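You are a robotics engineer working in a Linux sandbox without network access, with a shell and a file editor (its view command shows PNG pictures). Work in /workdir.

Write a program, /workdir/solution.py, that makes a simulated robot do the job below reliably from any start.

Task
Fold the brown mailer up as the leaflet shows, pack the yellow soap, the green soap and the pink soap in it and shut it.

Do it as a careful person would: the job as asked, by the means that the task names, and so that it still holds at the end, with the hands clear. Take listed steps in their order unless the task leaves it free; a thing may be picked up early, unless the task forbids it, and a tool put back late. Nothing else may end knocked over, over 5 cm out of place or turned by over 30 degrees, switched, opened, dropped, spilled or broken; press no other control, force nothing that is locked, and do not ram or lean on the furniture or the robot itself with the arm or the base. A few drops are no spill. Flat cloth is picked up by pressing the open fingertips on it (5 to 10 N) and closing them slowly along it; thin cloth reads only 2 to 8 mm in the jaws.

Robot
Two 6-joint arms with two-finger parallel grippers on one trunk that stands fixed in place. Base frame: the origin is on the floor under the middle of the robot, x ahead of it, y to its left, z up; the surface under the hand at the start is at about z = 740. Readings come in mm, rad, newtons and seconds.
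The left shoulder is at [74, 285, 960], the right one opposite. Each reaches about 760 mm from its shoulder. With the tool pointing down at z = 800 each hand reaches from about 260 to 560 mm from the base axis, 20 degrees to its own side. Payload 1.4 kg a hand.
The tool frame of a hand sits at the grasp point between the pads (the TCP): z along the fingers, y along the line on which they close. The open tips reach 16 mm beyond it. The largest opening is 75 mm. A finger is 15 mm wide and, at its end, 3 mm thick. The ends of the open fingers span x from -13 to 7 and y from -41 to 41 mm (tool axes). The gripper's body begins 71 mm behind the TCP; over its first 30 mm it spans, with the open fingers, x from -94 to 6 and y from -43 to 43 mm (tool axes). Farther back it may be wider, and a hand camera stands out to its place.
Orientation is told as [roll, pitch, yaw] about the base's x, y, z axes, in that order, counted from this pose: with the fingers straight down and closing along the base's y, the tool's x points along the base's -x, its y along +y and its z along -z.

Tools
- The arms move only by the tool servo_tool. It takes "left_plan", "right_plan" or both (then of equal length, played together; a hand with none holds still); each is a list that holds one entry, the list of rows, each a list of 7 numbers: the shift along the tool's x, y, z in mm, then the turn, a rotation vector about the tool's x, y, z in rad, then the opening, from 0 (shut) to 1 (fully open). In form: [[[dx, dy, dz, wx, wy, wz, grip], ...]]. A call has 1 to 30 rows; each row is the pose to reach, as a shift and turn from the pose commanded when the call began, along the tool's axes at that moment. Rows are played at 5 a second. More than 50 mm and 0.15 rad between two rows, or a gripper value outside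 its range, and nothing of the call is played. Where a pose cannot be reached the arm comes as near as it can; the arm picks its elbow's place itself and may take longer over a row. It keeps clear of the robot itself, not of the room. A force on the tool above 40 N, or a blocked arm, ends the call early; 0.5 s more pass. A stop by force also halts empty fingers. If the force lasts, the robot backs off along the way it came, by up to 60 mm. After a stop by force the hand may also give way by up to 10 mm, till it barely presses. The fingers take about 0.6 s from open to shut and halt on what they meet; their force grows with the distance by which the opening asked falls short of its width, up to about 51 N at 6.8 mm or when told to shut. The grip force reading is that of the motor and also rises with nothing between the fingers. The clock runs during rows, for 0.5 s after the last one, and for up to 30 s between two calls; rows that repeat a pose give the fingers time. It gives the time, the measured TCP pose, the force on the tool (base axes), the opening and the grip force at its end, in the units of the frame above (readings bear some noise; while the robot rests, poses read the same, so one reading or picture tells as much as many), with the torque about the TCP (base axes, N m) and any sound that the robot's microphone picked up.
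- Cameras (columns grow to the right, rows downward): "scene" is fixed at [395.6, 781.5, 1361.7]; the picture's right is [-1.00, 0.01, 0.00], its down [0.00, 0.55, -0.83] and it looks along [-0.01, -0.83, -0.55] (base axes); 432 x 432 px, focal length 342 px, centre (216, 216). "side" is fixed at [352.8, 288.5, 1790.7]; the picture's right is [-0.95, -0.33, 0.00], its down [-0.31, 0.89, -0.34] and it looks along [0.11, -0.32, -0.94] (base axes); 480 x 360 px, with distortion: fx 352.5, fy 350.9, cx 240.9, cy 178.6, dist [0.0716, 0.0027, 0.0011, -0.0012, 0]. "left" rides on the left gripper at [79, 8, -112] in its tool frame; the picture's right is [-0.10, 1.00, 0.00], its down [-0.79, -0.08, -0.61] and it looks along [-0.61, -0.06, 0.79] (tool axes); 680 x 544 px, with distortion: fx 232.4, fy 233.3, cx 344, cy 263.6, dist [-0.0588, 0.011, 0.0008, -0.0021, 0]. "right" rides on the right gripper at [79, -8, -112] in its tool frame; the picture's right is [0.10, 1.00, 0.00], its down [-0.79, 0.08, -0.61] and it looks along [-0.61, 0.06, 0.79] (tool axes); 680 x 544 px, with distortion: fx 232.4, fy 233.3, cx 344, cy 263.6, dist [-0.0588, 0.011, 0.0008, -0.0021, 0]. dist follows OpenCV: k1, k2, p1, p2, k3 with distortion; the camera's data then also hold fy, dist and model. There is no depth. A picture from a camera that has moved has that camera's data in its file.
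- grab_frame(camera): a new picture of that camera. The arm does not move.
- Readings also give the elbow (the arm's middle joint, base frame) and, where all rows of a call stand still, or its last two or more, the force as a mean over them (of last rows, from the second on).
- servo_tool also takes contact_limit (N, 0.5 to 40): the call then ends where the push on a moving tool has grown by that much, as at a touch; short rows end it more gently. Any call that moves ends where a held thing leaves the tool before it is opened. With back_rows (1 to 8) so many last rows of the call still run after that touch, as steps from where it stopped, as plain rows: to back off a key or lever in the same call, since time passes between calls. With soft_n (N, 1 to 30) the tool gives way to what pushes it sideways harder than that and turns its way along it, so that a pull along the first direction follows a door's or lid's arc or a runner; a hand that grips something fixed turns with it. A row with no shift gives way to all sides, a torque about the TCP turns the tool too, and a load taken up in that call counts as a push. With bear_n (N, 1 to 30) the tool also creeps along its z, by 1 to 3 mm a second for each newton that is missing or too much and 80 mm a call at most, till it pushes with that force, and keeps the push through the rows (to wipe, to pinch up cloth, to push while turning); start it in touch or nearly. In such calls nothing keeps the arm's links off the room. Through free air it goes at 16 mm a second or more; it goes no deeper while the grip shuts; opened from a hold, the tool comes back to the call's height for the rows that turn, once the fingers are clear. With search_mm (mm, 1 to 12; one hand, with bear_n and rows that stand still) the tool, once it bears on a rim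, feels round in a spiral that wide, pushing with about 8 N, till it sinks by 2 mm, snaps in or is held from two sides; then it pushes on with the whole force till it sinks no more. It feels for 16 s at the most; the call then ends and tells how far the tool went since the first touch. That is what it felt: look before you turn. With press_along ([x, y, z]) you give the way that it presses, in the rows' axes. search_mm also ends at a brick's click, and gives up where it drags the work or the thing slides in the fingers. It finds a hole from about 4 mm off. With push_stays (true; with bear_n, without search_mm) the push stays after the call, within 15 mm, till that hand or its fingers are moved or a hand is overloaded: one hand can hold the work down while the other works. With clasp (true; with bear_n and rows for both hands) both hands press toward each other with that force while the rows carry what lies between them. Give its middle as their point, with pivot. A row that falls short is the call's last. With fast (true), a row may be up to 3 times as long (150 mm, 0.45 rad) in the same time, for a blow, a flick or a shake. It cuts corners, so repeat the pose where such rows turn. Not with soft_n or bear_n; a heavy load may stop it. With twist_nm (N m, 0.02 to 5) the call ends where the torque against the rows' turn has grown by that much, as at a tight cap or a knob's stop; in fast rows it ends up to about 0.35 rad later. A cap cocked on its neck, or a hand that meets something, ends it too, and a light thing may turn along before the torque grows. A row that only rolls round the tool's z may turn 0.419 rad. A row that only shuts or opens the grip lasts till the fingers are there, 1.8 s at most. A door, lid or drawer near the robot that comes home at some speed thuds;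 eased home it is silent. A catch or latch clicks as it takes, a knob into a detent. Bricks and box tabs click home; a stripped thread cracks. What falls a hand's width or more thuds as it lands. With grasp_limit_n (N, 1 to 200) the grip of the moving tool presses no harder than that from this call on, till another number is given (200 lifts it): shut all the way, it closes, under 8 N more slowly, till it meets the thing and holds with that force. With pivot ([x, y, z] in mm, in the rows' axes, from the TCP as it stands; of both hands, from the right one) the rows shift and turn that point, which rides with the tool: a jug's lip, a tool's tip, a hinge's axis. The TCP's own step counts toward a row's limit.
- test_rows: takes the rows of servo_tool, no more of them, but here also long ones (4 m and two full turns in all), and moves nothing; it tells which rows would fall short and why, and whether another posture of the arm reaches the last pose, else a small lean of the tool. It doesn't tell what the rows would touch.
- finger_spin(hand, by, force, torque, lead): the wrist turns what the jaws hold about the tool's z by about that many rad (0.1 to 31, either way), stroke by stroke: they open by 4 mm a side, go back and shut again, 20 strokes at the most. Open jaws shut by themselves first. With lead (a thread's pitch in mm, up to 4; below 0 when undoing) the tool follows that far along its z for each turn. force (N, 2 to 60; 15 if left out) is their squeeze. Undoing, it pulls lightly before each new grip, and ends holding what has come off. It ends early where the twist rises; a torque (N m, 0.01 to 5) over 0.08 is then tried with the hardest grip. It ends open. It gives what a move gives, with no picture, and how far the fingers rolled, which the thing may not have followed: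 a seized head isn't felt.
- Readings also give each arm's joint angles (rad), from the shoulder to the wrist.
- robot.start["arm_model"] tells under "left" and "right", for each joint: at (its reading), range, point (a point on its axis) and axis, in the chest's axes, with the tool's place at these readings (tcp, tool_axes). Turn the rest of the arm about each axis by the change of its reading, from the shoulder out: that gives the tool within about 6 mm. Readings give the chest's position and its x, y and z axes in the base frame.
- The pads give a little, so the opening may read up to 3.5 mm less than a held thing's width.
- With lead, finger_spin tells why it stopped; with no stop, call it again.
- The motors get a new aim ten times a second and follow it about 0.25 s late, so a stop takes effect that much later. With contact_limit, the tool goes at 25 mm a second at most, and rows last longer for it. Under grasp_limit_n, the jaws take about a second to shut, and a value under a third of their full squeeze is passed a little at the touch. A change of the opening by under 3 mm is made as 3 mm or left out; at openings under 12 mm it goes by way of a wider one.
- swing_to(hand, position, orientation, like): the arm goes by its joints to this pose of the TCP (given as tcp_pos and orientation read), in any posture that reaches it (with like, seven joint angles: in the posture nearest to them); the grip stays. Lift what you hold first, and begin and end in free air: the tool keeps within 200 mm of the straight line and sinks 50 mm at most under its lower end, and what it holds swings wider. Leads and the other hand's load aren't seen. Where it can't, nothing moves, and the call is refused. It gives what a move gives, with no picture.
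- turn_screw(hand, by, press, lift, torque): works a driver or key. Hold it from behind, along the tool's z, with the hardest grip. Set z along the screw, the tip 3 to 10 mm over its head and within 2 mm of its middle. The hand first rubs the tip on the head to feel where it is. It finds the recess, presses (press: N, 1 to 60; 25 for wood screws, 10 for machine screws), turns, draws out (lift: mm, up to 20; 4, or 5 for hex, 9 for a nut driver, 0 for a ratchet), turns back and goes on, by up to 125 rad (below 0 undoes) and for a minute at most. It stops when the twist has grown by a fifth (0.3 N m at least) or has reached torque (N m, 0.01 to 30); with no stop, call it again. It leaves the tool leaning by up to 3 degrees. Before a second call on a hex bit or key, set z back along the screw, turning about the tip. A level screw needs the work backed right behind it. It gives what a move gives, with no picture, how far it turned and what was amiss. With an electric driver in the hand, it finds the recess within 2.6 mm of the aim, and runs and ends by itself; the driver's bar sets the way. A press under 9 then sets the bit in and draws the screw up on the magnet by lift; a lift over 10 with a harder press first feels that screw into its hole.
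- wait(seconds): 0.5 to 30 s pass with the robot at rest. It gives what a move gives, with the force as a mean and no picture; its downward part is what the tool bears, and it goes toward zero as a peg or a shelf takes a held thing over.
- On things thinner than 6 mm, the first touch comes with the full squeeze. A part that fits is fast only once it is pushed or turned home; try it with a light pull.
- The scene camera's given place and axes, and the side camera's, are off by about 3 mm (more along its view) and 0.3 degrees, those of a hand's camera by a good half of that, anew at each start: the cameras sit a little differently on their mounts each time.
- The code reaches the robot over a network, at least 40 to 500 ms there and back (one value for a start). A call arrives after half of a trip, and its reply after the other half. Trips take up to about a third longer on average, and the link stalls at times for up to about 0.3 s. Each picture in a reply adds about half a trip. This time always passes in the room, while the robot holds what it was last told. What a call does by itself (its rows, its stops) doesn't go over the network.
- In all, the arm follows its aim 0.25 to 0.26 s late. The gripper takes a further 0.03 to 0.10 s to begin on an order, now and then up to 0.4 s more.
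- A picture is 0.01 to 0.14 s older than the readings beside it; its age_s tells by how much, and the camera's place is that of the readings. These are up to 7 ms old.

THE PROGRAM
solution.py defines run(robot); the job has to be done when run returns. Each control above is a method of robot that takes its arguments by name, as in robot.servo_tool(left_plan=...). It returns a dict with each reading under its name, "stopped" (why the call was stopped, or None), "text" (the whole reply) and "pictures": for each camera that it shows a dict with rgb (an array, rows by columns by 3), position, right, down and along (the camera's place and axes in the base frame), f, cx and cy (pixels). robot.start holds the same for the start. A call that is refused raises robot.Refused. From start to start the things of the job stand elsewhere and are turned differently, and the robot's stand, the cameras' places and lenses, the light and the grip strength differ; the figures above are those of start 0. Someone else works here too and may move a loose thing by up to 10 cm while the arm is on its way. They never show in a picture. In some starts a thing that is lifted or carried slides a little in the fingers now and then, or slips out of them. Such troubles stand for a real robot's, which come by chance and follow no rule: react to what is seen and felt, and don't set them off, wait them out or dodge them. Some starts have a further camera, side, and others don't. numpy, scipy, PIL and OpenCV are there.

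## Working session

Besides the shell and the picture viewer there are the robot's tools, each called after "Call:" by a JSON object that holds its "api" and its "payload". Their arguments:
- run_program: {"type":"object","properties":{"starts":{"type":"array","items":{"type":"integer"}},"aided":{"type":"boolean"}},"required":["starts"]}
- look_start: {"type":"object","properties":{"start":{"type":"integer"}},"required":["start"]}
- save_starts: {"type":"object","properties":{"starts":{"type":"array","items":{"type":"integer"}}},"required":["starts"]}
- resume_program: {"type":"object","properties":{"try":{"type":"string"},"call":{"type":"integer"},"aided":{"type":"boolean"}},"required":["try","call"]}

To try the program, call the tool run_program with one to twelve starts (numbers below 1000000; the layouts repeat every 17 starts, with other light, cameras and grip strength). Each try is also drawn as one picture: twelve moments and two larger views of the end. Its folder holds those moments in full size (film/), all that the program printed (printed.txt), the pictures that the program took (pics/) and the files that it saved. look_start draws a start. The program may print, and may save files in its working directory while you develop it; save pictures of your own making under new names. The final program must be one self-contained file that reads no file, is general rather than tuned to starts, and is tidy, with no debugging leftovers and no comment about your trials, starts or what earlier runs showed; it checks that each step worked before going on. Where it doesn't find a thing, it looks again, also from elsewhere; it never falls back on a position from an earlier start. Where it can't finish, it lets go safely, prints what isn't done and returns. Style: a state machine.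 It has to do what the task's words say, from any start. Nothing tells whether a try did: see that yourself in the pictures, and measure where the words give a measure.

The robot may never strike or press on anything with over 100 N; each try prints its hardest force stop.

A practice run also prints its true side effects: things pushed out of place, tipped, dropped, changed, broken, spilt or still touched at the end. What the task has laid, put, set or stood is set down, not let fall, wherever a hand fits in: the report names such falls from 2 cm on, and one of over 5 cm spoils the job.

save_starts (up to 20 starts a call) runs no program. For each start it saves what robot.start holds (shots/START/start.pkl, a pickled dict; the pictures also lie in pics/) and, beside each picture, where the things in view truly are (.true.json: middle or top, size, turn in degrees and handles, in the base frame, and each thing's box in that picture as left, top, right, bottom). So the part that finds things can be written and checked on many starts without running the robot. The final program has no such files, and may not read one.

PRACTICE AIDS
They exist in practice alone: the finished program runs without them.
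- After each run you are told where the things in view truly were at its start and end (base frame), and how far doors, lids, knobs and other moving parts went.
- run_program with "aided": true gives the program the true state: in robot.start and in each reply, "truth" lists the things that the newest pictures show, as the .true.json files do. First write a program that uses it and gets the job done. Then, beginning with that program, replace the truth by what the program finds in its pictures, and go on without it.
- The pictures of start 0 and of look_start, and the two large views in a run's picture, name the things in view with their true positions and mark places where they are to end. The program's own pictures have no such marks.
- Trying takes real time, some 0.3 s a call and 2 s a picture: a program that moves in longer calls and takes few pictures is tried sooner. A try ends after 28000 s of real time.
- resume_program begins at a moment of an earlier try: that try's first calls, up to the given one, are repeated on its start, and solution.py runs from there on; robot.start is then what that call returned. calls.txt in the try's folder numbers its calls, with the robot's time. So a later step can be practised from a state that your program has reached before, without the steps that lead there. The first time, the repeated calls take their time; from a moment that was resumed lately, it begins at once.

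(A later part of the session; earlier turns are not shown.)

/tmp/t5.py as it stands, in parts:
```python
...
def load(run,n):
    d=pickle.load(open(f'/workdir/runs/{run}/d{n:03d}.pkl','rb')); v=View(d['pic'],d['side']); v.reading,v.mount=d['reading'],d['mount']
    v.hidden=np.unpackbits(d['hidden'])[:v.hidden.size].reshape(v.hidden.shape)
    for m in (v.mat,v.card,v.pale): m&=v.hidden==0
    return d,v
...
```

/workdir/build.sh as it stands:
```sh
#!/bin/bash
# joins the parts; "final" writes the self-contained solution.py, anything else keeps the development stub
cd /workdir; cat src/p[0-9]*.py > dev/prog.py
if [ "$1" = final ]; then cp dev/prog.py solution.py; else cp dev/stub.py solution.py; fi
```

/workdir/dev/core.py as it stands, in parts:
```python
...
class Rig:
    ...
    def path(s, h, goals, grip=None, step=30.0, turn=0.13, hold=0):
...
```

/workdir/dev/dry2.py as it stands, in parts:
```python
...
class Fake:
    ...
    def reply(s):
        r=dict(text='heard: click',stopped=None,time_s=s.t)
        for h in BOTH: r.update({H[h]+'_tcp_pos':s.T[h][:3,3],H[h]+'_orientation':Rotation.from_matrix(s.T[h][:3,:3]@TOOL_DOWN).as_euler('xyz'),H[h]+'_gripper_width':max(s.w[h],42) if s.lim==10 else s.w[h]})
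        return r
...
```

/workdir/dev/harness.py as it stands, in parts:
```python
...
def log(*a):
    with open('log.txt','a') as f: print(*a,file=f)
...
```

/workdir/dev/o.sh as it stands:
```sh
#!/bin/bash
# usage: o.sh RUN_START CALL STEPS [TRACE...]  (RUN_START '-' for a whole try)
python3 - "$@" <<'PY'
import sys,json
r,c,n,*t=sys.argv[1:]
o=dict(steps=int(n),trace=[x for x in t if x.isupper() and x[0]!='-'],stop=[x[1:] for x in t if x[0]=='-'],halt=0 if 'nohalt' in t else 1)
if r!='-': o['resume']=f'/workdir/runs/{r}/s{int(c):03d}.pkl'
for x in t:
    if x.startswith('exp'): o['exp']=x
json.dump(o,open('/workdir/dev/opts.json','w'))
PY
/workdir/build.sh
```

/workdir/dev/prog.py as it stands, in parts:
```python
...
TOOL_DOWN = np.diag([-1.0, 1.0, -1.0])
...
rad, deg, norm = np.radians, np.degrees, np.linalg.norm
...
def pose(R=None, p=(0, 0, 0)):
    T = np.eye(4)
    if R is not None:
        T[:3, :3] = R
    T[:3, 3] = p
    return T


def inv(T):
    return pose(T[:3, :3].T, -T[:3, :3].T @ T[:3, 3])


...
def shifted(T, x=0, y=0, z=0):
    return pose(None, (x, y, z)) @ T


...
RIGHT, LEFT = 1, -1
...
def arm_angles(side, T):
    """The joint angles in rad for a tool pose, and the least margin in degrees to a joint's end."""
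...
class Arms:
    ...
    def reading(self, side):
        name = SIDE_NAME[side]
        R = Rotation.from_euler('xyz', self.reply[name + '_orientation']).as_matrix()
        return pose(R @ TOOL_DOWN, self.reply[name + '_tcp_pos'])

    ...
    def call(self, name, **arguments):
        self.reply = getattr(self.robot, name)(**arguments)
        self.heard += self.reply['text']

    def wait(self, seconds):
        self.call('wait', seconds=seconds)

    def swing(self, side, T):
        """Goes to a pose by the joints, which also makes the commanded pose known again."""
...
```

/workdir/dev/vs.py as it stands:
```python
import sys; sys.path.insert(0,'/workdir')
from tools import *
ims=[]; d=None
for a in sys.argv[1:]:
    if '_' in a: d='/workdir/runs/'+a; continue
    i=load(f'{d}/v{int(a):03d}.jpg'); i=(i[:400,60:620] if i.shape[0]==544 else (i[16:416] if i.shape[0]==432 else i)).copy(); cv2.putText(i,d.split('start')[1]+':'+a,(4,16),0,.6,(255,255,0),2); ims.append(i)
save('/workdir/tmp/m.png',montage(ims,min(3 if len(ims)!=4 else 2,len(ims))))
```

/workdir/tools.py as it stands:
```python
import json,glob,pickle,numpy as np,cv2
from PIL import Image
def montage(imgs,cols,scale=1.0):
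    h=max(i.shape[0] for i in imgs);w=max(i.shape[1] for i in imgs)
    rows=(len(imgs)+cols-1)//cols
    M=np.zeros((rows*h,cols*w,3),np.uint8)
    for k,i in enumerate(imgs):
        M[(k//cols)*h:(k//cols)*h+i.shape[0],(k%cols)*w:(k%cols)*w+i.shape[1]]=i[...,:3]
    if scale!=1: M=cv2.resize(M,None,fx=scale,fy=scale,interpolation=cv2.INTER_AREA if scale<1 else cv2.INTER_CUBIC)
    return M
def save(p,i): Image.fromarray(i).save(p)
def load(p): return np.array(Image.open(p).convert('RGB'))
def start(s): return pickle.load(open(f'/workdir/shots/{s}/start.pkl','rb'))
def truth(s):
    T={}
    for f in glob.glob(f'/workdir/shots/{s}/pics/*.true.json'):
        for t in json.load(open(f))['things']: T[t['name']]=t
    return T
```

Call:
{"api": "run_program", "payload": {"starts": [2,5,7,9,10,11], "aided": true}}

```text
start 2: the program ran to its end; ended at 653 s after 419 calls; force stops 0; side effects: none; picture: runs/109_start2/film.png
truly, at the start (base frame, mm): brown mailer middle [351.0, 33.0, 741.0], turned -31.0 degrees; yellow soap middle [360.0, 331.0, 748.0], turned -57.0 degrees; brown mailer inside top [353.0, 37.0, 743.0], turned -31.0 degrees; green soap middle [288.0, -320.0, 748.0], turned -102.0 degrees; pink soap middle [408.0, -302.0, 748.0], turned -82.0 degrees; brown mailer back wall middle [394.0, 105.0, 741.0], turned to -0.0 degrees (shut 90.0, open 0.0); brown mailer right front ear middle [411.0, -97.0, 741.0], turned to -0.0 degrees (shut 90.0, open 0.0); brown mailer left outer wall middle [240.0, 100.0, 741.0], turned to -0.0 degrees (shut 90.0, open 0.0); brown mailer left back ear middle [292.0, 163.0, 741.0], turned to 0.0 degrees (shut 90.0, open 0.0); brown mailer front wall middle [309.0, -38.0, 741.0], turned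 to 0.0 degrees (shut 90.0, open 0.0); brown mailer left wall top middle [210.0, 117.0, 741.0], turned to -0.0 degrees (shut 90.0, open 0.0); brown mailer left front ear middle [209.0, 23.0, 741.0], turned to -0.0 degrees (shut 90.0, open 0.0); brown mailer lid middle [435.0, 175.0, 741.0], turned to -0.0 degrees (shut 90.0, open 0.0); brown mailer left lid wing middle [341.0, 231.0, 741.0], turned to 0.0 degrees (shut 90.0, open 0.0); brown mailer left inner wall middle [180.0, 135.0, 741.0], turned to -0.0 degrees (shut 90.0, open 0.0); brown mailer right back ear middle [494.0, 43.0, 741.0], turned to 0.0 degrees (shut 90.0, open 0.0)
truly, at the end (base frame, mm): brown mailer middle [407.0, 5.0, 741.0], turned -89.0 degrees; yellow soap middle [423.0, 63.0, 751.0], turned -89.0 degrees; brown mailer inside top [411.0, 5.0, 743.0], turned -89.0 degrees; green soap middle [425.0, -52.0, 751.0], turned -86.0 degrees; pink soap middle [425.0, 3.0, 751.0], turned -89.0 degrees; brown mailer left wall top middle [405.0, 100.0, 805.0], turned to 80.9 degrees (shut 90.0, open 0.0); brown mailer right wall top middle [410.0, -90.0, 805.0], turned to 79.6 degrees (shut 90.0, open 0.0); brown mailer left lid wing middle [407.0, 93.0, 779.0], turned to 89.1 degrees (shut 90.0, open 0.0); brown mailer left outer wall middle [405.0, 104.0, 773.0], turned to 89.6 degrees (shut 90.0, open 0.0); brown mailer right lid wing middle [411.0, -82.0, 779.0], turned to 89.1 degrees (shut 90.0, open 0.0); brown mailer right outer wall middle [410.0, -93.0, 773.0], turned to 89.6 degrees (shut 90.0, open 0.0); brown mailer left inner wall middle [405.0, 97.0, 775.0], turned to 98.4 degrees (shut 90.0, open 0.0); brown mailer right inner wall middle [410.0, -86.0, 775.0], turned to 99.7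 degrees (shut 90.0, open 0.0); brown mailer lid middle [408.0, 5.0, 802.0], turned to 91.5 degrees (shut 90.0, open 0.0); brown mailer front wall middle [355.0, 4.0, 773.0], turned to 89.2 degrees (shut 90.0, open 0.0); brown mailer tuck flap middle [359.0, 4.0, 772.0], turned to 88.1 degrees (shut 90.0, open 0.0)
truly, parts that move: brown mailer back wall turns from 90 (shut) to 0 (open) degrees: -0 at the start, -0 to 92.8 on the way, 91.2 at the end; brown mailer right front ear turns from 90 (shut) to 0 (open) degrees: -0 at the start, -27.9 to 156.8 on the way, 89.5 at the end; brown mailer left outer wall turns from 90 (shut) to 0 (open) degrees: -0 at the start, -0 to 90.4 on the way, 89.6 at the end; brown mailer left back ear turns from 90 (shut) to 0 (open) degrees: 0 at the start, 0 to 157.8 on the way, 89.5 at the end; brown mailer front wall turns from 90 (shut) to 0 (open) degrees: 0 at the start, 0 to 146.7 on the way, 89.2 at the end; brown mailer left wall top turns from 90 (shut) to 0 (open) degrees: -0 at the start, -0 to 84.4 on the way, 80.9 at the end; brown mailer left front ear turns from 90 (shut) to 0 (open) degrees: -0 at the start, -27.9 to 159.9 on the way, 89.5 at the end; brown mailer lid turns from 90 (shut) to 0 (open) degrees: -0 at the start, -7.2 to 91.5 on the way, 91.5 at the end
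The mailer is folded, packed and shut.

start 5: the program ran to its end; ended at 41 s after 29 calls; force stops 0; side effects: order box lid is still touched; order box left inner is still touched; picture: runs/109_start5/film.png
truly, at the start (base frame, mm): brown mailer middle [263.0, -22.0, 741.0], turned -121.0 degrees; yellow soap middle [278.0, 307.0, 748.0], turned -88.0 degrees; brown mailer inside top [267.0, -24.0, 743.0], turned -121.0 degrees; green soap middle [280.0, -385.0, 748.0], turned -86.0 degrees; pink soap middle [427.0, -366.0, 748.0], turned -97.0 degrees; brown mailer right lid wing middle [348.0, -200.0, 741.0], turned to 0.0 degrees (shut 90.0, open 0.0); brown mailer front wall middle [192.0, 21.0, 741.0], turned to 0.0 degrees (shut 90.0, open 0.0); brown mailer left outer wall middle [330.0, 90.0, 741.0], turned to -0.0 degrees (shut 90.0, open 0.0); brown mailer left front ear middle [254.0, 121.0, 741.0], turned to -0.0 degrees (shut 90.0, open 0.0); brown mailer back wall middle [335.0, -64.0, 741.0], turned to -0.0 degrees (shut 90.0, open 0.0); brown mailer right back ear middle [273.0, -164.0, 741.0], turned to 0.0 degrees (shut 90.0, open 0.0); brown mailer left back ear middle [394.0, 38.0, 741.0], turned to 0.0 degrees (shut 90.0, open 0.0); brown mailer left wall top middle [348.0, 120.0, 741.0], turned to -0.0 degrees (shut 90.0, open 0.0); brown mailer tuck flap middle [471.0, -146.0, 741.0], turned to -0.0 degrees (shut 90.0, open 0.0); brown mailer lid middle [405.0, -106.0, 741.0], turned to -0.0 degrees (shut 90.0, open 0.0); brown mailer left inner wall middle [365.0, 149.0, 741.0], turned to -0.0 degrees (shut 90.0, open 0.0)
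truly, at the end (base frame, mm): brown mailer middle [321.0, -23.0, 742.0], turned -97.0 degrees; yellow soap middle [278.0, 307.0, 748.0], turned -88.0 degrees; brown mailer inside top [325.0, -24.0, 743.0], turned -97.0 degrees; green soap middle [280.0, -385.0, 748.0], turned -86.0 degrees; pink soap middle [427.0, -366.0, 748.0], turned -97.0 degrees; brown mailer left inner wall middle [346.0, 174.0, 741.0], turned to 0.1 degrees (shut 90.0, open 0.0); brown mailer left wall top middle [341.0, 140.0, 741.0], turned to -0.1 degrees (shut 90.0, open 0.0); brown mailer lid middle [484.0, -43.0, 741.0], turned to 0.0 degrees (shut 90.0, open 0.0); brown mailer left outer wall middle [337.0, 106.0, 742.0], turned to 0.0 degrees (shut 90.0, open 0.0); brown mailer tuck flap middle [562.0, -53.0, 742.0], turned to 0.0 degrees (shut 90.0, open 0.0); brown mailer left back ear middle [417.0, 84.0, 742.0], turned to 0.0 degrees (shut 90.0, open 0.0); brown mailer right lid wing middle [471.0, -153.0, 742.0], turned to 0.0 degrees (shut 90.0, open 0.0); brown mailer back wall middle [404.0, -33.0, 741.0], turned to -0.0 degrees (shut 90.0, open 0.0); brown mailer left front ear middle [255.0, 103.0, 742.0], turned to 0.0 degrees (shut 90.0, open 0.0); brown mailer left lid wing middle [498.0, 66.0, 742.0], turned to 0.0 degrees (shut 90.0, open 0.0); brown mailer right back ear middle [388.0, -150.0, 742.0], turned to 0.0 degrees (shut 90.0, open 0.0)
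truly, parts that move: brown mailer right lid wing turns from 90 (shut) to 0 (open) degrees: 0 at the start, 0 to 0 on the way, 0 at the end; brown mailer front wall turns from 90 (shut) to 0 (open) degrees: 0 at the start, 0 to 0 on the way, 0 at the end; brown mailer left outer wall turns from 90 (shut) to 0 (open) degrees: -0 at the start, -0 to -0 on the way, 0 at the end; brown mailer left front ear turns from 90 (shut) to 0 (open) degrees: -0 at the start, -0 to -0 on the way, 0 at the end; brown mailer back wall turns from 90 (shut) to 0 (open) degrees: -0 at the start, -0 to -0 on the way, -0 at the end; brown mailer right back ear turns from 90 (shut) to 0 (open) degrees: 0 at the start, 0 to 0 on the way, 0 at the end; brown mailer left back ear turns from 90 (shut) to 0 (open) degrees: 0 at the start, 0 to 0 on the way, 0 at the end; brown mailer left wall top turns from 90 (shut) to 0 (open) degrees: -0 at the start, -0.1 to -0 on the way, -0.1 at the end

start 7: the program ran to its end; ended at 699 s after 443 calls; force stops 0; side effects: none; picture: runs/109_start7/film.png
truly, at the start (base frame, mm): brown mailer middle [463.0, 63.0, 741.0], turned -137.0 degrees; yellow soap middle [442.0, 397.0, 748.0], turned -126.0 degrees; brown mailer inside top [466.0, 60.0, 743.0], turned -137.0 degrees; green soap middle [432.0, -247.0, 748.0], turned -78.0 degrees; pink soap middle [572.0, -284.0, 748.0], turned -69.0 degrees; brown mailer right inner wall middle [318.0, -73.0, 741.0], turned to -0.0 degrees (shut 90.0, open 0.0); brown mailer right back ear middle [433.0, -77.0, 741.0], turned to 0.0 degrees (shut 90.0, open 0.0); brown mailer right wall top middle [343.0, -50.0, 741.0], turned to -0.0 degrees (shut 90.0, open 0.0); brown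 mailer right outer wall middle [368.0, -26.0, 741.0], turned to -0.0 degrees (shut 90.0, open 0.0); brown mailer right lid wing middle [495.0, -132.0, 741.0], turned to 0.0 degrees (shut 90.0, open 0.0); brown mailer front wall middle [407.0, 123.0, 741.0], turned to 0.0 degrees (shut 90.0, open 0.0); brown mailer right front ear middle [322.0, 42.0, 741.0], turned to -0.0 degrees (shut 90.0, open 0.0); brown mailer left front ear middle [493.0, 203.0, 741.0], turned to -0.0 degrees (shut 90.0, open 0.0); brown mailer back wall middle [520.0, 2.0, 741.0], turned to -0.0 degrees (shut 90.0, open 0.0); brown mailer lid middle [576.0, -57.0, 741.0], turned to -0.0 degrees (shut 90.0, open 0.0); brown mailer tuck flap middle [629.0, -114.0, 741.0], turned to -0.0 degrees (shut 90.0, open 0.0)
truly, at the end (base frame, mm): brown mailer middle [396.0, 12.0, 741.0], turned -86.0 degrees; brown mailer inside top [400.0, 12.0, 743.0], turned -86.0 degrees; green soap middle [417.0, -42.0, 751.0], turned -85.0 degrees; pink soap middle [413.0, 12.0, 751.0], turned -86.0 degrees; brown mailer left wall top middle [388.0, 107.0, 805.0], turned to 81.2 degrees (shut 90.0, open 0.0); brown mailer right wall top middle [403.0, -83.0, 805.0], turned to 80.9 degrees (shut 90.0, open 0.0); brown mailer left outer wall middle [388.0, 110.0, 773.0], turned to 89.6 degrees (shut 90.0, open 0.0); brown mailer left lid wing middle [390.0, 99.0, 779.0], turned to 89.1 degrees (shut 90.0, open 0.0); brown mailer left inner wall middle [389.0, 103.0, 775.0], turned to 98.1 degrees (shut 90.0, open 0.0); brown mailer left front ear middle [359.0, 105.0, 772.0], turned to 89.5 degrees (shut 90.0, open 0.0); brown mailer right front ear middle [374.0, -85.0, 772.0], turned to 89.5 degrees (shut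 90.0, open 0.0); brown mailer right lid wing middle [404.0, -75.0, 779.0], turned to 89.1 degrees (shut 90.0, open 0.0); brown mailer right outer wall middle [403.0, -86.0, 773.0], turned to 89.6 degrees (shut 90.0, open 0.0); brown mailer right inner wall middle [403.0, -79.0, 775.0], turned to 98.4 degrees (shut 90.0, open 0.0); brown mailer left back ear middle [416.0, 109.0, 771.0], turned to 89.5 degrees (shut 90.0, open 0.0); brown mailer lid middle [396.0, 12.0, 802.0], turned to 91.5 degrees (shut 90.0, open 0.0)
truly, parts that move: brown mailer right inner wall turns from 90 (shut) to 0 (open) degrees: -0 at the start, -0 to 110.3 on the way, 98.4 at the end; brown mailer right back ear turns from 90 (shut) to 0 (open) degrees: 0 at the start, 0 to 159.9 on the way, 89.5 at the end; brown mailer right wall top turns from 90 (shut) to 0 (open) degrees: -0 at the start, -0 to 81.9 on the way, 80.9 at the end; brown mailer right outer wall turns from 90 (shut) to 0 (open) degrees: -0 at the start, -0 to 90.5 on the way, 89.6 at the end; brown mailer right lid wing turns from 90 (shut) to 0 (open) degrees: 0 at the start, 0 to 121.1 on the way, 89.1 at the end; brown mailer front wall turns from 90 (shut) to 0 (open) degrees: 0 at the start, 0 to 148.3 on the way, 89.2 at the end; brown mailer right front ear turns from 90 (shut) to 0 (open) degrees: -0 at the start, -33.4 to 159.3 on the way, 89.5 at the end; brown mailer left front ear turns from 90 (shut) to 0 (open) degrees: -0 at the start, -33.4 to 155.4 on the way, 89.5 at the end
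The mailer is folded, packed and shut.

start 9: the program ran to its end; ended at 56 s after 47 calls; force stops 0; side effects: none; picture: runs/109_start9/film.png
truly, at the start (base frame, mm): brown mailer middle [350.0, 106.0, 741.0], turned -87.0 degrees; yellow soap middle [371.0, 388.0, 748.0], turned -77.0 degrees; brown mailer inside top [354.0, 106.0, 743.0], turned -87.0 degrees; green soap middle [365.0, -268.0, 748.0], turned -56.0 degrees; pink soap middle [486.0, -237.0, 748.0], turned -101.0 degrees; brown mailer right inner wall middle [361.0, -92.0, 741.0], turned to -0.0 degrees (shut 90.0, open 0.0); brown mailer right wall top middle [359.0, -59.0, 741.0], turned to -0.0 degrees (shut 90.0, open 0.0); brown mailer right outer wall middle [357.0, -24.0, 741.0], turned to -0.0 degrees (shut 90.0, open 0.0); brown mailer right front ear middle [275.0, -16.0, 741.0], turned to -0.0 degrees (shut 90.0, open 0.0); brown mailer front wall middle [268.0, 101.0, 741.0], turned to 0.0 degrees (shut 90.0, open 0.0); brown mailer left front ear middle [262.0, 219.0, 741.0], turned to -0.0 degrees (shut 90.0, open 0.0); brown mailer left outer wall middle [343.0, 236.0, 741.0], turned to -0.0 degrees (shut 90.0, open 0.0); brown mailer right back ear middle [438.0, -7.0, 741.0], turned to 0.0 degrees (shut 90.0, open 0.0); brown mailer left wall top middle [341.0, 271.0, 741.0], turned to -0.0 degrees (shut 90.0, open 0.0); brown mailer back wall middle [433.0, 111.0, 741.0], turned to -0.0 degrees (shut 90.0, open 0.0); brown mailer left back ear middle [425.0, 228.0, 741.0], turned to 0.0 degrees (shut 90.0, open 0.0)
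truly, at the end (base frame, mm): brown mailer middle [350.0, 106.0, 741.0], turned -87.0 degrees; yellow soap middle [371.0, 388.0, 748.0], turned -77.0 degrees; brown mailer inside top [354.0, 106.0, 743.0], turned -87.0 degrees; green soap middle [368.0, -329.0, 748.0], turned -91.0 degrees; pink soap middle [486.0, -237.0, 748.0], turned -101.0 degrees; brown mailer left outer wall middle [343.0, 236.0, 741.0], turned to -0.0 degrees (shut 90.0, open 0.0); brown mailer left wall top middle [341.0, 271.0, 741.0], turned to -0.0 degrees (shut 90.0, open 0.0); brown mailer left inner wall middle [339.0, 305.0, 741.0], turned to -0.0 degrees (shut 90.0, open 0.0); brown mailer left front ear middle [262.0, 219.0, 741.0], turned to -0.0 degrees (shut 90.0, open 0.0); brown mailer left back ear middle [425.0, 228.0, 741.0], turned to 0.0 degrees (shut 90.0, open 0.0); brown mailer front wall middle [268.0, 101.0, 741.0], turned to 0.0 degrees (shut 90.0, open 0.0); brown mailer back wall middle [433.0, 111.0, 741.0], turned to -0.0 degrees (shut 90.0, open 0.0); brown mailer right inner wall middle [361.0, -92.0, 741.0], turned to -0.0 degrees (shut 90.0, open 0.0); brown mailer left lid wing middle [508.0, 225.0, 741.0], turned to 0.0 degrees (shut 90.0, open 0.0); brown mailer right wall top middle [359.0, -59.0, 741.0], turned to -0.0 degrees (shut 90.0, open 0.0); brown mailer right back ear middle [438.0, -7.0, 741.0], turned to 0.0 degrees (shut 90.0, open 0.0)
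truly, parts that move: brown mailer right inner wall turns from 90 (shut) to 0 (open) degrees: -0 at the start, -0 to -0 on the way, -0 at the end; brown mailer right wall top turns from 90 (shut) to 0 (open) degrees: -0 at the start, -0 to -0 on the way, -0 at the end; brown mailer right outer wall turns from 90 (shut) to 0 (open) degrees: -0 at the start, -0 to -0 on the way, -0 at the end; brown mailer right front ear turns from 90 (shut) to 0 (open) degrees: -0 at the start, -0 to -0 on the way, -0 at the end; brown mailer front wall turns from 90 (shut) to 0 (open) degrees: 0 at the start, 0 to 0 on the way, 0 at the end; brown mailer left front ear turns from 90 (shut) to 0 (open) degrees: -0 at the start, -0 to -0 on the way, -0 at the end; brown mailer left outer wall turns from 90 (shut) to 0 (open) degrees: -0 at the start, -0 to -0 on the way, -0 at the end; brown mailer right back ear turns from 90 (shut) to 0 (open) degrees: 0 at the start, 0 to 0 on the way, 0 at the end

start 10: the program ran to its end; ended at 413 s after 263 calls; force stops 0; side effects: none; picture: runs/109_start10/film.png
truly, at the start (base frame, mm): brown mailer middle [354.0, 63.0, 741.0], turned -87.0 degrees; yellow soap middle [370.0, 353.0, 748.0], turned -60.0 degrees; brown mailer inside top [358.0, 64.0, 743.0], turned -87.0 degrees; green soap middle [343.0, -305.0, 748.0], turned -105.0 degrees; pink soap middle [484.0, -317.0, 748.0], turned -124.0 degrees; brown mailer left front ear middle [266.0, 176.0, 741.0], turned to -0.0 degrees (shut 90.0, open 0.0); brown mailer front wall middle [271.0, 59.0, 741.0], turned to 0.0 degrees (shut 90.0, open 0.0); brown mailer left outer wall middle [347.0, 193.0, 741.0], turned to -0.0 degrees (shut 90.0,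 open 0.0); brown mailer left wall top middle [345.0, 228.0, 741.0], turned to -0.0 degrees (shut 90.0, open 0.0); brown mailer left back ear middle [429.0, 185.0, 741.0], turned to 0.0 degrees (shut 90.0, open 0.0); brown mailer back wall middle [437.0, 68.0, 741.0], turned to -0.0 degrees (shut 90.0, open 0.0); brown mailer left inner wall middle [344.0, 262.0, 741.0], turned to -0.0 degrees (shut 90.0, open 0.0); brown mailer right front ear middle [279.0, -58.0, 741.0], turned to -0.0 degrees (shut 90.0, open 0.0); brown mailer right outer wall middle [361.0, -66.0, 741.0], turned to -0.0 degrees (shut 90.0, open 0.0); brown mailer right inner wall middle [365.0, -135.0, 741.0], turned to -0.0 degrees (shut 90.0, open 0.0); brown mailer right wall top middle [363.0, -101.0, 741.0], turned to -0.0 degrees (shut 90.0, open 0.0)
truly, at the end (base frame, mm): brown mailer middle [402.0, 23.0, 741.0], turned -90.0 degrees; yellow soap middle [409.0, 78.0, 751.0], turned -91.0 degrees; brown mailer inside top [406.0, 23.0, 743.0], turned -90.0 degrees; green soap middle [379.0, -233.0, 748.0], turned -90.0 degrees; pink soap middle [484.0, -317.0, 748.0], turned -124.0 degrees; brown mailer right wall top middle [402.0, -72.0, 805.0], turned to 79.8 degrees (shut 90.0, open 0.0); brown mailer right front ear middle [373.0, -72.0, 772.0], turned to 89.5 degrees (shut 90.0, open 0.0); brown mailer right outer wall middle [402.0, -75.0, 773.0], turned to 89.6 degrees (shut 90.0, open 0.0); brown mailer right inner wall middle [402.0, -68.0, 775.0], turned to 99.5 degrees (shut 90.0, open 0.0); brown mailer right lid wing middle [457.0, -87.0, 854.0], turned to -1.4 degrees (shut 90.0, open 0.0); brown mailer right back ear middle [432.0, -72.0, 772.0], turned to 89.5 degrees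 (shut 90.0, open 0.0); brown mailer left lid wing middle [456.0, 134.0, 854.0], turned to -0.0 degrees (shut 90.0, open 0.0); brown mailer left wall top middle [402.0, 119.0, 805.0], turned to 81.5 degrees (shut 90.0, open 0.0); brown mailer left outer wall middle [402.0, 122.0, 773.0], turned to 89.6 degrees (shut 90.0, open 0.0); brown mailer left front ear middle [372.0, 118.0, 772.0], turned to 89.5 degrees (shut 90.0, open 0.0); brown mailer left inner wall middle [402.0, 115.0, 775.0], turned to 97.8 degrees (shut 90.0, open 0.0)
truly, parts that move: brown mailer left front ear turns from 90 (shut) to 0 (open) degrees: -0 at the start, -27.9 to 159.6 on the way, 89.5 at the end; brown mailer front wall turns from 90 (shut) to 0 (open) degrees: 0 at the start, 0 to 146.5 on the way, 89.1 at the end; brown mailer left outer wall turns from 90 (shut) to 0 (open) degrees: -0 at the start, -0 to 90.4 on the way, 89.6 at the end; brown mailer left wall top turns from 90 (shut) to 0 (open) degrees: -0 at the start, -0 to 81.8 on the way, 81.5 at the end; brown mailer left back ear turns from 90 (shut) to 0 (open) degrees: 0 at the start, 0 to 157.9 on the way, 89.5 at the end; brown mailer back wall turns from 90 (shut) to 0 (open) degrees: -0 at the start, -0 to 92.8 on the way, 89.1 at the end; brown mailer left inner wall turns from 90 (shut) to 0 (open) degrees: -0 at the start, -0 to 110.3 on the way, 97.8 at the end; brown mailer right front ear turns from 90 (shut) to 0 (open) degrees: -0 at the start, -27.9 to 156.4 on the way, 89.5 at the end

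start 11: the program ran to its end; ended at 632 s after 391 calls; force stops 0; side effects: none; picture: runs/109_start11/film.png
truly, at the start (base frame, mm): brown mailer middle [416.0, 53.0, 741.0], turned -83.0 degrees; yellow soap middle [408.0, 406.0, 748.0], turned -82.0 degrees; brown mailer inside top [420.0, 53.0, 743.0], turned -83.0 degrees; green soap middle [389.0, -246.0, 748.0], turned -68.0 degrees; pink soap middle [575.0, -272.0, 748.0], turned -53.0 degrees; brown mailer right front ear middle [348.0, -73.0, 741.0], turned to -0.0 degrees (shut 90.0, open 0.0); brown mailer right wall top middle [435.0, -111.0, 741.0], turned to -0.0 degrees (shut 90.0, open 0.0); brown mailer right outer wall middle [431.0, -76.0, 741.0], turned to -0.0 degrees (shut 90.0, open 0.0); brown mailer right inner wall middle [439.0, -145.0, 741.0], turned to -0.0 degrees (shut 90.0, open 0.0); brown mailer left front ear middle [321.0, 160.0, 741.0], turned to -0.0 degrees (shut 90.0, open 0.0); brown mailer front wall middle [334.0, 43.0, 741.0], turned to 0.0 degrees (shut 90.0, open 0.0); brown mailer left outer wall middle [401.0, 182.0, 741.0], turned to -0.0 degrees (shut 90.0, open 0.0); brown mailer left wall top middle [397.0, 217.0, 741.0], turned to -0.0 degrees (shut 90.0, open 0.0); brown mailer left inner wall middle [393.0, 250.0, 741.0], turned to -0.0 degrees (shut 90.0, open 0.0); brown mailer right back ear middle [510.0, -55.0, 741.0], turned to 0.0 degrees (shut 90.0, open 0.0); brown mailer left back ear middle [483.0, 179.0, 741.0], turned to 0.0 degrees (shut 90.0, open 0.0)
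truly, at the end (base frame, mm): brown mailer middle [431.0, 52.0, 741.0], turned -105.0 degrees; yellow soap middle [460.0, 97.0, 751.0], turned -105.0 degrees; brown mailer inside top [435.0, 51.0, 743.0], turned -105.0 degrees; green soap middle [434.0, -4.0, 751.0], turned -105.0 degrees; pink soap middle [447.0, 47.0, 751.0], turned -104.0 degrees; brown mailer left lid wing middle [479.0, 139.0, 851.0], turned to 66.0 degrees (shut 90.0, open 0.0); brown mailer right lid wing middle [430.0, -48.0, 851.0], turned to 66.4 degrees (shut 90.0, open 0.0); brown mailer left wall top middle [455.0, 144.0, 804.0], turned to 94.8 degrees (shut 90.0, open 0.0); brown mailer tuck flap middle [445.0, 48.0, 916.0], turned to 55.9 degrees (shut 90.0, open 0.0); brown mailer left front ear middle [427.0, 151.0, 772.0], turned to 89.4 degrees (shut 90.0, open 0.0); brown mailer right wall top middle [407.0, -40.0, 805.0], turned to 80.6 degrees (shut 90.0, open 0.0); brown mailer left outer wall middle [456.0, 147.0, 773.0], turned to 89.6 degrees (shut 90.0, open 0.0); brown mailer left inner wall middle [454.0, 140.0, 773.0], turned to 84.6 degrees (shut 90.0, open 0.0); brown mailer lid middle [475.0, 40.0, 854.0], turned to 7.4 degrees (shut 90.0, open 0.0); brown mailer left back ear middle [483.0, 136.0, 772.0], turned to 89.4 degrees (shut 90.0, open 0.0); brown mailer right outer wall middle [406.0, -44.0, 773.0], turned to 89.6 degrees (shut 90.0, open 0.0)
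truly, parts that move: brown mailer right front ear turns from 90 (shut) to 0 (open) degrees: -0 at the start, -31.8 to 155.1 on the way, 89.5 at the end; brown mailer right wall top turns from 90 (shut) to 0 (open) degrees: -0 at the start, -0.1 to 81.4 on the way, 80.6 at the end; brown mailer right outer wall turns from 90 (shut) to 0 (open) degrees: -0 at the start, -0 to 90.4 on the way, 89.6 at the end; brown mailer right inner wall turns from 90 (shut) to 0 (open) degrees: -0 at the start, -0 to 110.5 on the way, 98.7 at the end; brown mailer left front ear turns from 90 (shut) to 0 (open) degrees: -0 at the start, -31.8 to 154.7 on the way, 89.4 at the end; brown mailer front wall turns from 90 (shut) to 0 (open) degrees: 0 at the start, 0 to 148 on the way, 89.5 at the end; brown mailer left outer wall turns from 90 (shut) to 0 (open) degrees: -0 at the start, -0 to 90.4 on the way, 89.6 at the end; brown mailer left wall top turns from 90 (shut) to 0 (open) degrees: -0 at the start, -0 to 94.9 on the way, 94.8 at the end
```

```bash
cd /workdir; dev/sum.sh 109
```

```text
--- 109_start10
Fi@0 CeTr@14 BaEaR@32 BaEaL@52 BaWa@72 FrWa@98 FrEaR@119 FrEaL@138 |152 right hand out of reach, approached as far as the arm can: row 1 (row 1: the arm can't take that po| SiWaR@158 SiWaL@194 Paye@227 Pagr@250 !! TROUBLE Trouble('stopped in row 7 (right hand): the held thing left the tool; the commanded pose is now the measured one') [1732, 57] box(402,23,-90) stopped
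--- 109_start11
Fi@0 MoSogr@14 CeTr@39 BaEaR@57 BaEaL@80 BaEaL@99 BaWa@119 FrWa@145 FrEaR@166 FrEaL@185 SiWaR@205 SiWaL@238 Paye@267 Pagr@290 Papi@313 CrWi@336 CrTu@353 WiIn@368 [v88 ag33 lid=5~27 tuck=58~101 tL=95~81 iL=84~98 wR=66~103 ] [v89 ag33 lid=7~46 tuck=56~65 tL=95~82 iL=85~98 wR=66~103 ] !! TROUBLE Trouble('the mailer is not as expected') [1306, 47] box(431,52,-105) stopped
--- 109_start2
Fi@0 CeTr@14 BaEaR@36 BaEaL@56 BaWa@76 FrWa@102 FrEaR@123 FrEaL@142 SiWaR@161 SiWaL@198 MoSogr@230 Paye@255 Pagr@278 Papi@301 CrWi@324 CrTu@341 WiIn@356 TuIn@378 [v92 ag79 tuck=102~93 ] PrHo@410 [v94 ag75 tuck=102~93 ] END (<State.DONE: 'done'>,)
--- 109_start5
Fi@0 CeTr@14 |28 right hand out of reach, approached as far as the arm can: row 3 (row 3: the arm can't take that pos| !! TROUBLE Trouble('out of reach') [1396, 57] box(321,-23,-97) stopped
--- 109_start7
Fi@0 MoSogr@14 CeTr@39 CeTr@61 BaEaR@79 BaEaL@102 BaWa@122 FrWa@148 FrEaR@169 FrEaL@188 SiWaR@207 [v58 ag41  ] SiWaL@244 Paye@276 Pagr@299 Papi@322 CrWi@348 CrTu@365 WiIn@380 TuIn@402 PrHo@434 END (<State.DONE: 'done'>,)
--- 109_start9
Fi@0 MoSogr@14 MoSopi@39 !! TROUBLE Trouble('the pink soap is not where it was') [1713, 1665] box(350,106,-87) stopped
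```

```bash
cd /workdir; tail -n 8 runs/109_start5/log.txt | cut -c1-250; tail -n 8 runs/109_start9/log.txt| cut -c1-250; grep -A12 "SIDE_WALL \[-1" runs/109_start11/log.txt | cut -c1-200;  tail -n 14 runs/109_start11/log.txt| cut -c1-250; ls runs/109_start9/pics | tail -n 5; cat dev/pics.py
```

```text
== CENTRE [True] call 14 t=14
  centre  v4 R[ 70 110  20] lag1 jump1 v5 L[180  21  21] lag2 jump1 ag89/88 st1 box(263,-22,-121)
  centre  v6 R[ 32 155   1] lag12 jump57 v7 L[181  16   2] lag12 jump8 ag91/83 st2 box(301,-24,-106)
  centre  v8 R[ 11 184   0] lag5 jump36 v9 L[181  14   2] lag14 jump2 ag89/82 st9 box(321,-23,-97)
     > 28 right hand out of reach, approached as far as the arm can: row 3 (row 3: the arm can't take that pose from this posture; short by 6.0 mm and 0.0 rad)
  !! TROUBLE Trouble('out of reach') [1396, 57]
   box(321,-23,-97)
stopped
  survey  v2 R[197 -29 169] lag1 jump1 v3 L[125  -8 171] lag1 jump1 ag78/78 st2 box(350,106,-87)
== MOVE_SOAP ['green'] call 14 t=13
     > 31 stopped in row 4 (right hand): the force on the tool changed by as much as was asked; the commanded pose now lies on the row's line, as far along as the tool got
  survey  v4 R[195 -26 169] lag2 jump1 v5 L[127  -9 169] lag2 jump1 ag78/79 st1 box(350,106,-87)
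== MOVE_SOAP ['pink'] call 39 t=46
  !! TROUBLE Trouble('the pink soap is not where it was') [1713, 1665]
   box(350,106,-87)
stopped
== SIDE_WALL [-1] call 238 t=380
  hold_side_wall  v61 R[ 93 -24  73] lag1 jump2 ag60 st2 box(408,29,-90)
  roll_side_wall  v62 L[250  -6  42] lag3 jump4 ag56 st3 box(408,26,-90)
  roll_side_wall  v63 L[167 -10  81] lag2 jump6 ag49 st3 box(408,30,-90) tilt1 oL=66 tL=6 iL=5
  roll_side_wall  v64 L[86 -8 62] lag1 jump5 ag63 st3 box(408,26,-91) oL=90 tL=67~63 iL=12~16
     > 256 stopped in row 8 (left hand): the held thing left the tool; the commanded pose is now the measured one
     > 259 heard: click
  survey  v65 R[160 -23 171] lag1 jump2 v66 L[163 -27 169] lag2 jump3 ag68/59 st3 box(409,23,-91)
== PACK ['yellow'] call 267 t=425
  pack  v67 L[ 49 -11  81] lag2 jump2 ag68 st4 box(409,23,-91)
     > 282 stopped in row 6 (left hand): the force on the tool changed by as much as was asked; the commanded pose now lies on the row's line, as far along as the tool got
  survey  v68 R[160 -24 170] lag1 jump1 v69 L[162 -26 169] lag2 jump1 ag67/60 st3 box(409,23,-91)
== PACK ['green'] call 290 t=458
== CREASE_WINGS [] call 336 t=524
  crease_wings  v76 R[153  55 156] lag2 jump2 v77 L[158  50 153] lag7 jump2 ag55/50 st4 box(409,24,-91)
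  survey  v78 R[163 -20 171] lag1 jump4 v79 L[161 -32 168] lag5 jump5 ag65/60 st6 box(409,27,-92) wL=63 wR=61
== CREASE_TUCK [] call 353 t=558
  crease_tuck  v80 R[ 94  52 229] lag2 jump1 v81 L[124 -14 159] lag6 jump2 ag66/56 st5 box(409,27,-92)
  survey  v82 R[156 -13 171] lag1 jump9 v83 L[168 -24 168] lag6 jump10 ag74/64 st7 box(403,23,-92) tuck=62 wL=60 wR=61
== WINGS_IN [] call 368 t=584
  put_wings_in  v84 R[107  33 152] lag2 jump1 v85 L[109  28 144] lag11 jump1 ag72/62 st2 box(403,23,-92)
  put_wings_in  v86 R[ 61  26 151] lag2 jump10 v87 L[ 86   6 141] lag10 jump22 ag70/64 st1 box(412,15,-99) wL=66 wR=104
  put_wings_in  v88 R[ 33  -8 168] lag2 jump20 ag33 st12 box(431,52,-105) lid=5~27 tuck=58~101 tL=95~81 iL=84~98 wR=66~103
  survey  v89 R[159  15 164] lag2 jump0 v90 L[154 -62 168] lag5 jump0 ag33 st12 box(431,52,-105) lid=7~46 tuck=56~65 wL=66 tL=95~82 iL=85~98 wR=66~103
  !! TROUBLE Trouble('the mailer is not as expected') [1306, 47]
   box(431,52,-105)
stopped
049_left.png
053_right.json
053_right.png
054_scene.json
054_scene.png
import sys; sys.path.insert(0,'/workdir')
from tools import *
d='/workdir/runs/'+sys.argv[1]; ims=[]
for a in sys.argv[2:]:
    f=glob.glob(f'{d}/pics/{int(a):03d}_*.png')[0]; i=load(f); i=(i[:400,60:620] if i.shape[0]==544 else (i[16:416] if i.shape[0]==432 else i)).copy(); cv2.putText(i,f.split('/')[-1][:-4],(4,16),0,.6,(255,255,0),2); ims.append(i)
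save('/workdir/tmp/m.png',montage(ims,min(3 if len(ims)!=4 else 2,len(ims))))
```

```bash
cd /workdir; python3 dev/pics.py 109_start9 53 54; cp tmp/m.png tmp/m2.png; python3 dev/vs.py 109_start11 85 87 86 88
```

```text
(no output)
```

View /workdir/tmp/m2.png

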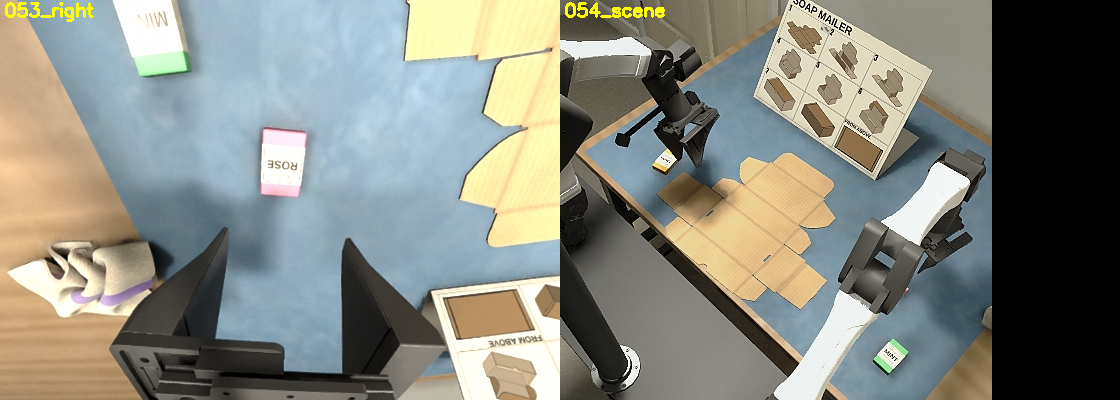

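View /workdir/tmp/m.png

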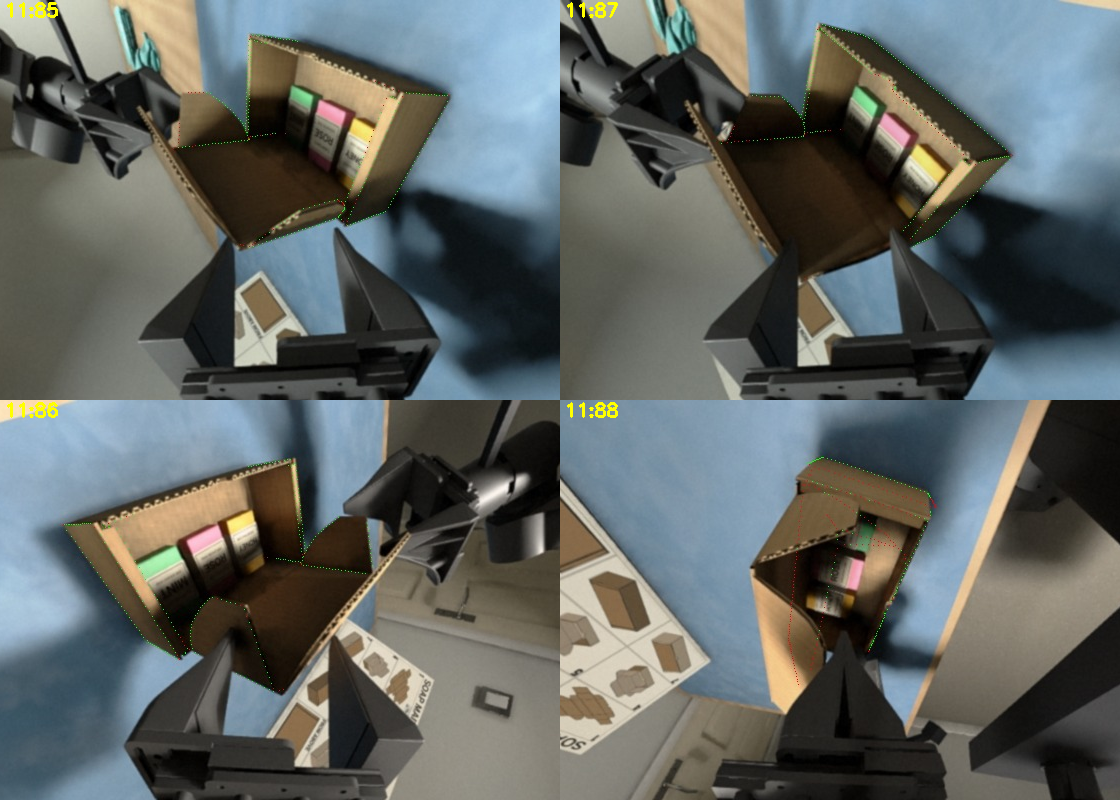

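```bash
cd /workdir; cat > /tmp/t7.py <<'E'
import sys,pickle,glob; sys.path.insert(0,'/workdir/dev')
from harness import *
for f in sorted(glob.glob('/workdir/runs/109_start11/s*.pkl'))[-7:]:
    d=pickle.load(open(f,'rb')); a=d['arms']
    for s in (LEFT,):
        r=a.reading(s); q=np.delete(a.reply['left_joint angles'],2)
        print(f[-8:],'sent-read',a.sent[s][:3,3]-r[:3,3],'dq',deg(arm_angles(s,a.sent[s])[0]-arm_angles(s,r)[0]),'q',deg(q),'F',a.reply['left_wrist_force'],a.adrift)
E
python3 /tmp/t7.py; grep -n "  >" runs/109_start11/log.txt | tail -n 5 | cut -c1-200
python3 - <<'E'
import cv2,numpy as np
im=cv2.imread('/workdir/runs/109_start9/pics/053_right.png')[...,::-1]
for y,x in ((140,345),(190,342),(165,330),(65,222)):
    p=im[y-2:y+3,x-2:x+3].reshape(-1,3).mean(0); print(p,cv2.cvtColor(np.float32(p/255)[None,None],cv2.COLOR_RGB2HSV))
E
```

```text
s238.pkl sent-read [-0.8 -1.1  0.4] dq [ 0.1 -0.2  0.2 -0.1 -0.2 -0. ] q [  3.2  13.3 105.8  47.8  60.8   4.9] F [-3.9, -0.2, -0.5] set()
s267.pkl sent-read [ 1.2 -0.9  1.6] dq [ 0.1 -0.3 -0.  -0.3 -0.1  0.1] q [  4.1  13.8 105.5  47.8  60.7   5.5] F [3.5, 0.5, -0.4] set()
s290.pkl sent-read [ 1.  -1.3  1.7] dq [ 0.  -0.3  0.1 -0.4 -0.5 -0.1] q [  4.2  13.8 105.4  47.6  61.3   5.8] F [3.7, -0.1, -0.7] set()
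s313.pkl sent-read [ 1.3 -4.3  1.5] dq [ 0.3 -0.2  0.3 -1.  -0.8  0.5] q [  4.2  13.7 105.3  47.5  60.8   5.8] F [-0.5, -0.5, 0.8] set()
s336.pkl sent-read [ 2.5 -4.6  1.4] dq [ 0.4  0.1 -0.2 -0.8 -0.7  0.5] q [  4.2  14.  105.6  47.4  60.8   5.8] F [-0.7, 0.1, 1.0] set()
s353.pkl sent-read [-0.8 -5.8  3.1] dq [ 0.4 -0.3  0.2 -0.3 -1.2  1. ] q [  4.   14.3 105.   48.6  61.5   5.3] F [-1.0, -0.1, 0.1] set()
s368.pkl sent-read [ 0.7 -5.3  3.4] dq [ 0.2 -0.1 -0.2 -0.2 -1.3  1. ] q [  3.7  14.3 105.1  48.5  61.5   5.2] F [-3.3, 0.0, -0.7] set()
60:     > 256 stopped in row 8 (left hand): the held thing left the tool; the commanded pose is now the measured one
61:     > 259 heard: click
65:     > 282 stopped in row 6 (left hand): the force on the tool changed by as much as was asked; the commanded pose now lies on the row's line, as far along as the tool got
69:     > 305 stopped in row 6 (right hand): the force on the tool changed by as much as was asked; the commanded pose now lies on the row's line, as far along as the tool got
73:     > 328 stopped in row 6 (right hand): the force on the tool changed by as much as was asked; the commanded pose now lies on the row's line, as far along as the tool got
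[254.52 239.   251.96] [[[3.0989700e+02 6.0977496e-02 9.9811763e-01]]]
[254.72 203.88 218.96] [[[3.4220300e+02 1.9959167e-01 9.9890196e-01]]]
[184.52 176.   160.48] [[[38.735413    0.13028398  0.72360784]]]
[206.2  254.2  206.84] [[[120.80001      0.18882772   0.99686277]]]
```

```bash
cd /workdir; cat > dev/exp4.py <<'E'
from harness import *
def go(s):
    a=s.arms; R=s.robot
    def raw(dy,n=1):
        a.call('servo_tool',left_plan=[[[0,dy*(i+1)/n,0,0,0,0,1] for i in range(n)]]); a.wait(.5); return a.reading(LEFT)
    for mode in ('none','swing','contact','none','swing'):
        raw(-20,2); T0=raw(20,2)
        if mode=='swing': a.swing(RIGHT,shifted(a.goal[RIGHT],z=3))
        if mode=='contact': a.call('servo_tool',right_plan=[[[0,10*i,0,0,0,0,1] for i in (1,2,3,2,1,0)]],contact_limit=0.5)
        log(mode,[round(float((inv(T0)@raw(1.5))[1,3]),1) for i in range(5)]); raw(-7.5)
E
dev/o.sh 109_start11 290 1 exp4
```

```text
(no output)
```

Call:
{"api": "resume_program", "payload": {"try": "109_start11", "call": 290, "aided": true}}

```text
start 11: the program ran to its end; ended at 540 s after 83 calls; force stops 0; side effects: none; picture: runs/110_start11/film.png
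truly, at the start (base frame, mm): brown mailer middle [416.0, 53.0, 741.0], turned -83.0 degrees; yellow soap middle [408.0, 406.0, 748.0], turned -82.0 degrees; brown mailer inside top [420.0, 53.0, 743.0], turned -83.0 degrees; green soap middle [389.0, -246.0, 748.0], turned -68.0 degrees; pink soap middle [575.0, -272.0, 748.0], turned -53.0 degrees; brown mailer right front ear middle [348.0, -73.0, 741.0], turned to -0.0 degrees (shut 90.0, open 0.0); brown mailer right wall top middle [435.0, -111.0, 741.0], turned to -0.0 degrees (shut 90.0, open 0.0); brown mailer right outer wall middle [431.0, -76.0, 741.0], turned to -0.0 degrees (shut 90.0, open 0.0); brown mailer right inner wall middle [439.0, -145.0, 741.0], turned to -0.0 degrees (shut 90.0, open 0.0); brown mailer left front ear middle [321.0, 160.0, 741.0], turned to -0.0 degrees (shut 90.0, open 0.0); brown mailer front wall middle [334.0, 43.0, 741.0], turned to 0.0 degrees (shut 90.0, open 0.0); brown mailer left outer wall middle [401.0, 182.0, 741.0], turned to -0.0 degrees (shut 90.0, open 0.0); brown mailer left wall top middle [397.0, 217.0, 741.0], turned to -0.0 degrees (shut 90.0, open 0.0); brown mailer left inner wall middle [393.0, 250.0, 741.0], turned to -0.0 degrees (shut 90.0, open 0.0); brown mailer right back ear middle [510.0, -55.0, 741.0], turned to 0.0 degrees (shut 90.0, open 0.0); brown mailer left back ear middle [483.0, 179.0, 741.0], turned to 0.0 degrees (shut 90.0, open 0.0)
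truly, at the end (base frame, mm): brown mailer middle [409.0, 23.0, 741.0], turned -91.0 degrees; yellow soap middle [418.0, 75.0, 751.0], turned -90.0 degrees; brown mailer inside top [413.0, 23.0, 743.0], turned -91.0 degrees; green soap middle [383.0, -282.0, 748.0], turned -90.0 degrees; pink soap middle [575.0, -272.0, 748.0], turned -53.0 degrees; brown mailer right lid wing middle [460.0, -88.0, 854.0], turned to -0.8 degrees (shut 90.0, open 0.0); brown mailer left lid wing middle [463.0, 132.0, 854.0], turned to -0.2 degrees (shut 90.0, open 0.0); brown mailer left wall top middle [410.0, 118.0, 805.0], turned to 81.5 degrees (shut 90.0, open 0.0); brown mailer right wall top middle [407.0, -72.0, 805.0], turned to 80.6 degrees (shut 90.0, open 0.0); brown mailer left outer wall middle [410.0, 122.0, 773.0], turned to 89.6 degrees (shut 90.0, open 0.0); brown mailer left inner wall middle [410.0, 115.0, 775.0], turned to 97.8 degrees (shut 90.0, open 0.0); brown mailer right outer wall middle [407.0, -75.0, 773.0], turned to 89.6 degrees (shut 90.0, open 0.0); brown mailer right inner wall middle [407.0, -68.0, 775.0], turned to 98.7 degrees (shut 90.0, open 0.0); brown mailer left back ear middle [439.0, 118.0, 772.0], turned to 89.5 degrees (shut 90.0, open 0.0); brown mailer right back ear middle [436.0, -72.0, 772.0], turned to 89.5 degrees (shut 90.0, open 0.0); brown mailer tuck flap middle [463.0, 22.0, 932.0], turned to -0.0 degrees (shut 90.0, open 0.0)
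truly, parts that move: brown mailer right front ear turns from 90 (shut) to 0 (open) degrees: -0 at the start, -31.8 to 155.1 on the way, 89.5 at the end; brown mailer right wall top turns from 90 (shut) to 0 (open) degrees: -0 at the start, -0.1 to 81.4 on the way, 80.6 at the end; brown mailer right outer wall turns from 90 (shut) to 0 (open) degrees: -0 at the start, -0 to 90.4 on the way, 89.6 at the end; brown mailer right inner wall turns from 90 (shut) to 0 (open) degrees: -0 at the start, -0 to 110.5 on the way, 98.7 at the end; brown mailer left front ear turns from 90 (shut) to 0 (open) degrees: -0 at the start, -31.8 to 154.7 on the way, 89.5 at the end; brown mailer front wall turns from 90 (shut) to 0 (open) degrees: 0 at the start, 0 to 148 on the way, 89.2 at the end; brown mailer left outer wall turns from 90 (shut) to 0 (open) degrees: -0 at the start, -0 to 90.4 on the way, 89.6 at the end; brown mailer left wall top turns from 90 (shut) to 0 (open) degrees: -0 at the start, -0 to 81.7 on the way, 81.5 at the end
```

```bash
cd /workdir; cat runs/110*/log.txt | cut -c1-200
```

```text
none [1.5, 3.9, 5.6, 8.0, 8.2]
swing [1.7, 4.3, 5.4, 6.5, 8.2]
     > 328 stopped in row 2 (right hand): the force on the tool changed by as much as was asked; the commanded pose now lies on the row's line, as far along as the tool got
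contact [0.3, 2.3, 3.9, 3.9, 6.1]
none [1.8, 3.3, 3.9, 6.0, 7.7]
swing [2.6, 4.7, 6.2, 7.6, 9.7]
```

```bash
cd /workdir; cat > dev/exp4.py <<'E'
from harness import *
def go(s):
    a=s.arms; R=s.robot
    a.swing(RIGHT,pose(TOOL_DOWN,(480,-300,930)))
    def rep(t): log(t,a.reading(RIGHT)[:3,3],a.reading(LEFT)[:3,3],a.reply['time_s'],a.reply['stopped'])
    rep('start')
    a.call('servo_tool',right_plan=[[[-d,0,0,0,0,0,1] for d in (40,80,120,160,120,80,40,0)]],left_plan=[[[0,0,-5*i,0,0,0,1] for i in range(1,9)]]); rep('there and back')
    a.call('servo_tool',right_plan=[[[-d,0,0,0,0,0,1] for d in (40,80,120,160)]]); rep('there')
    a.call('servo_tool',right_plan=[[[d,0,0,0,0,0,1] for d in (40,80)]]); rep('back 80')
E
dev/o.sh 109_start11 290 1 exp4
```

```text
(no output)
```

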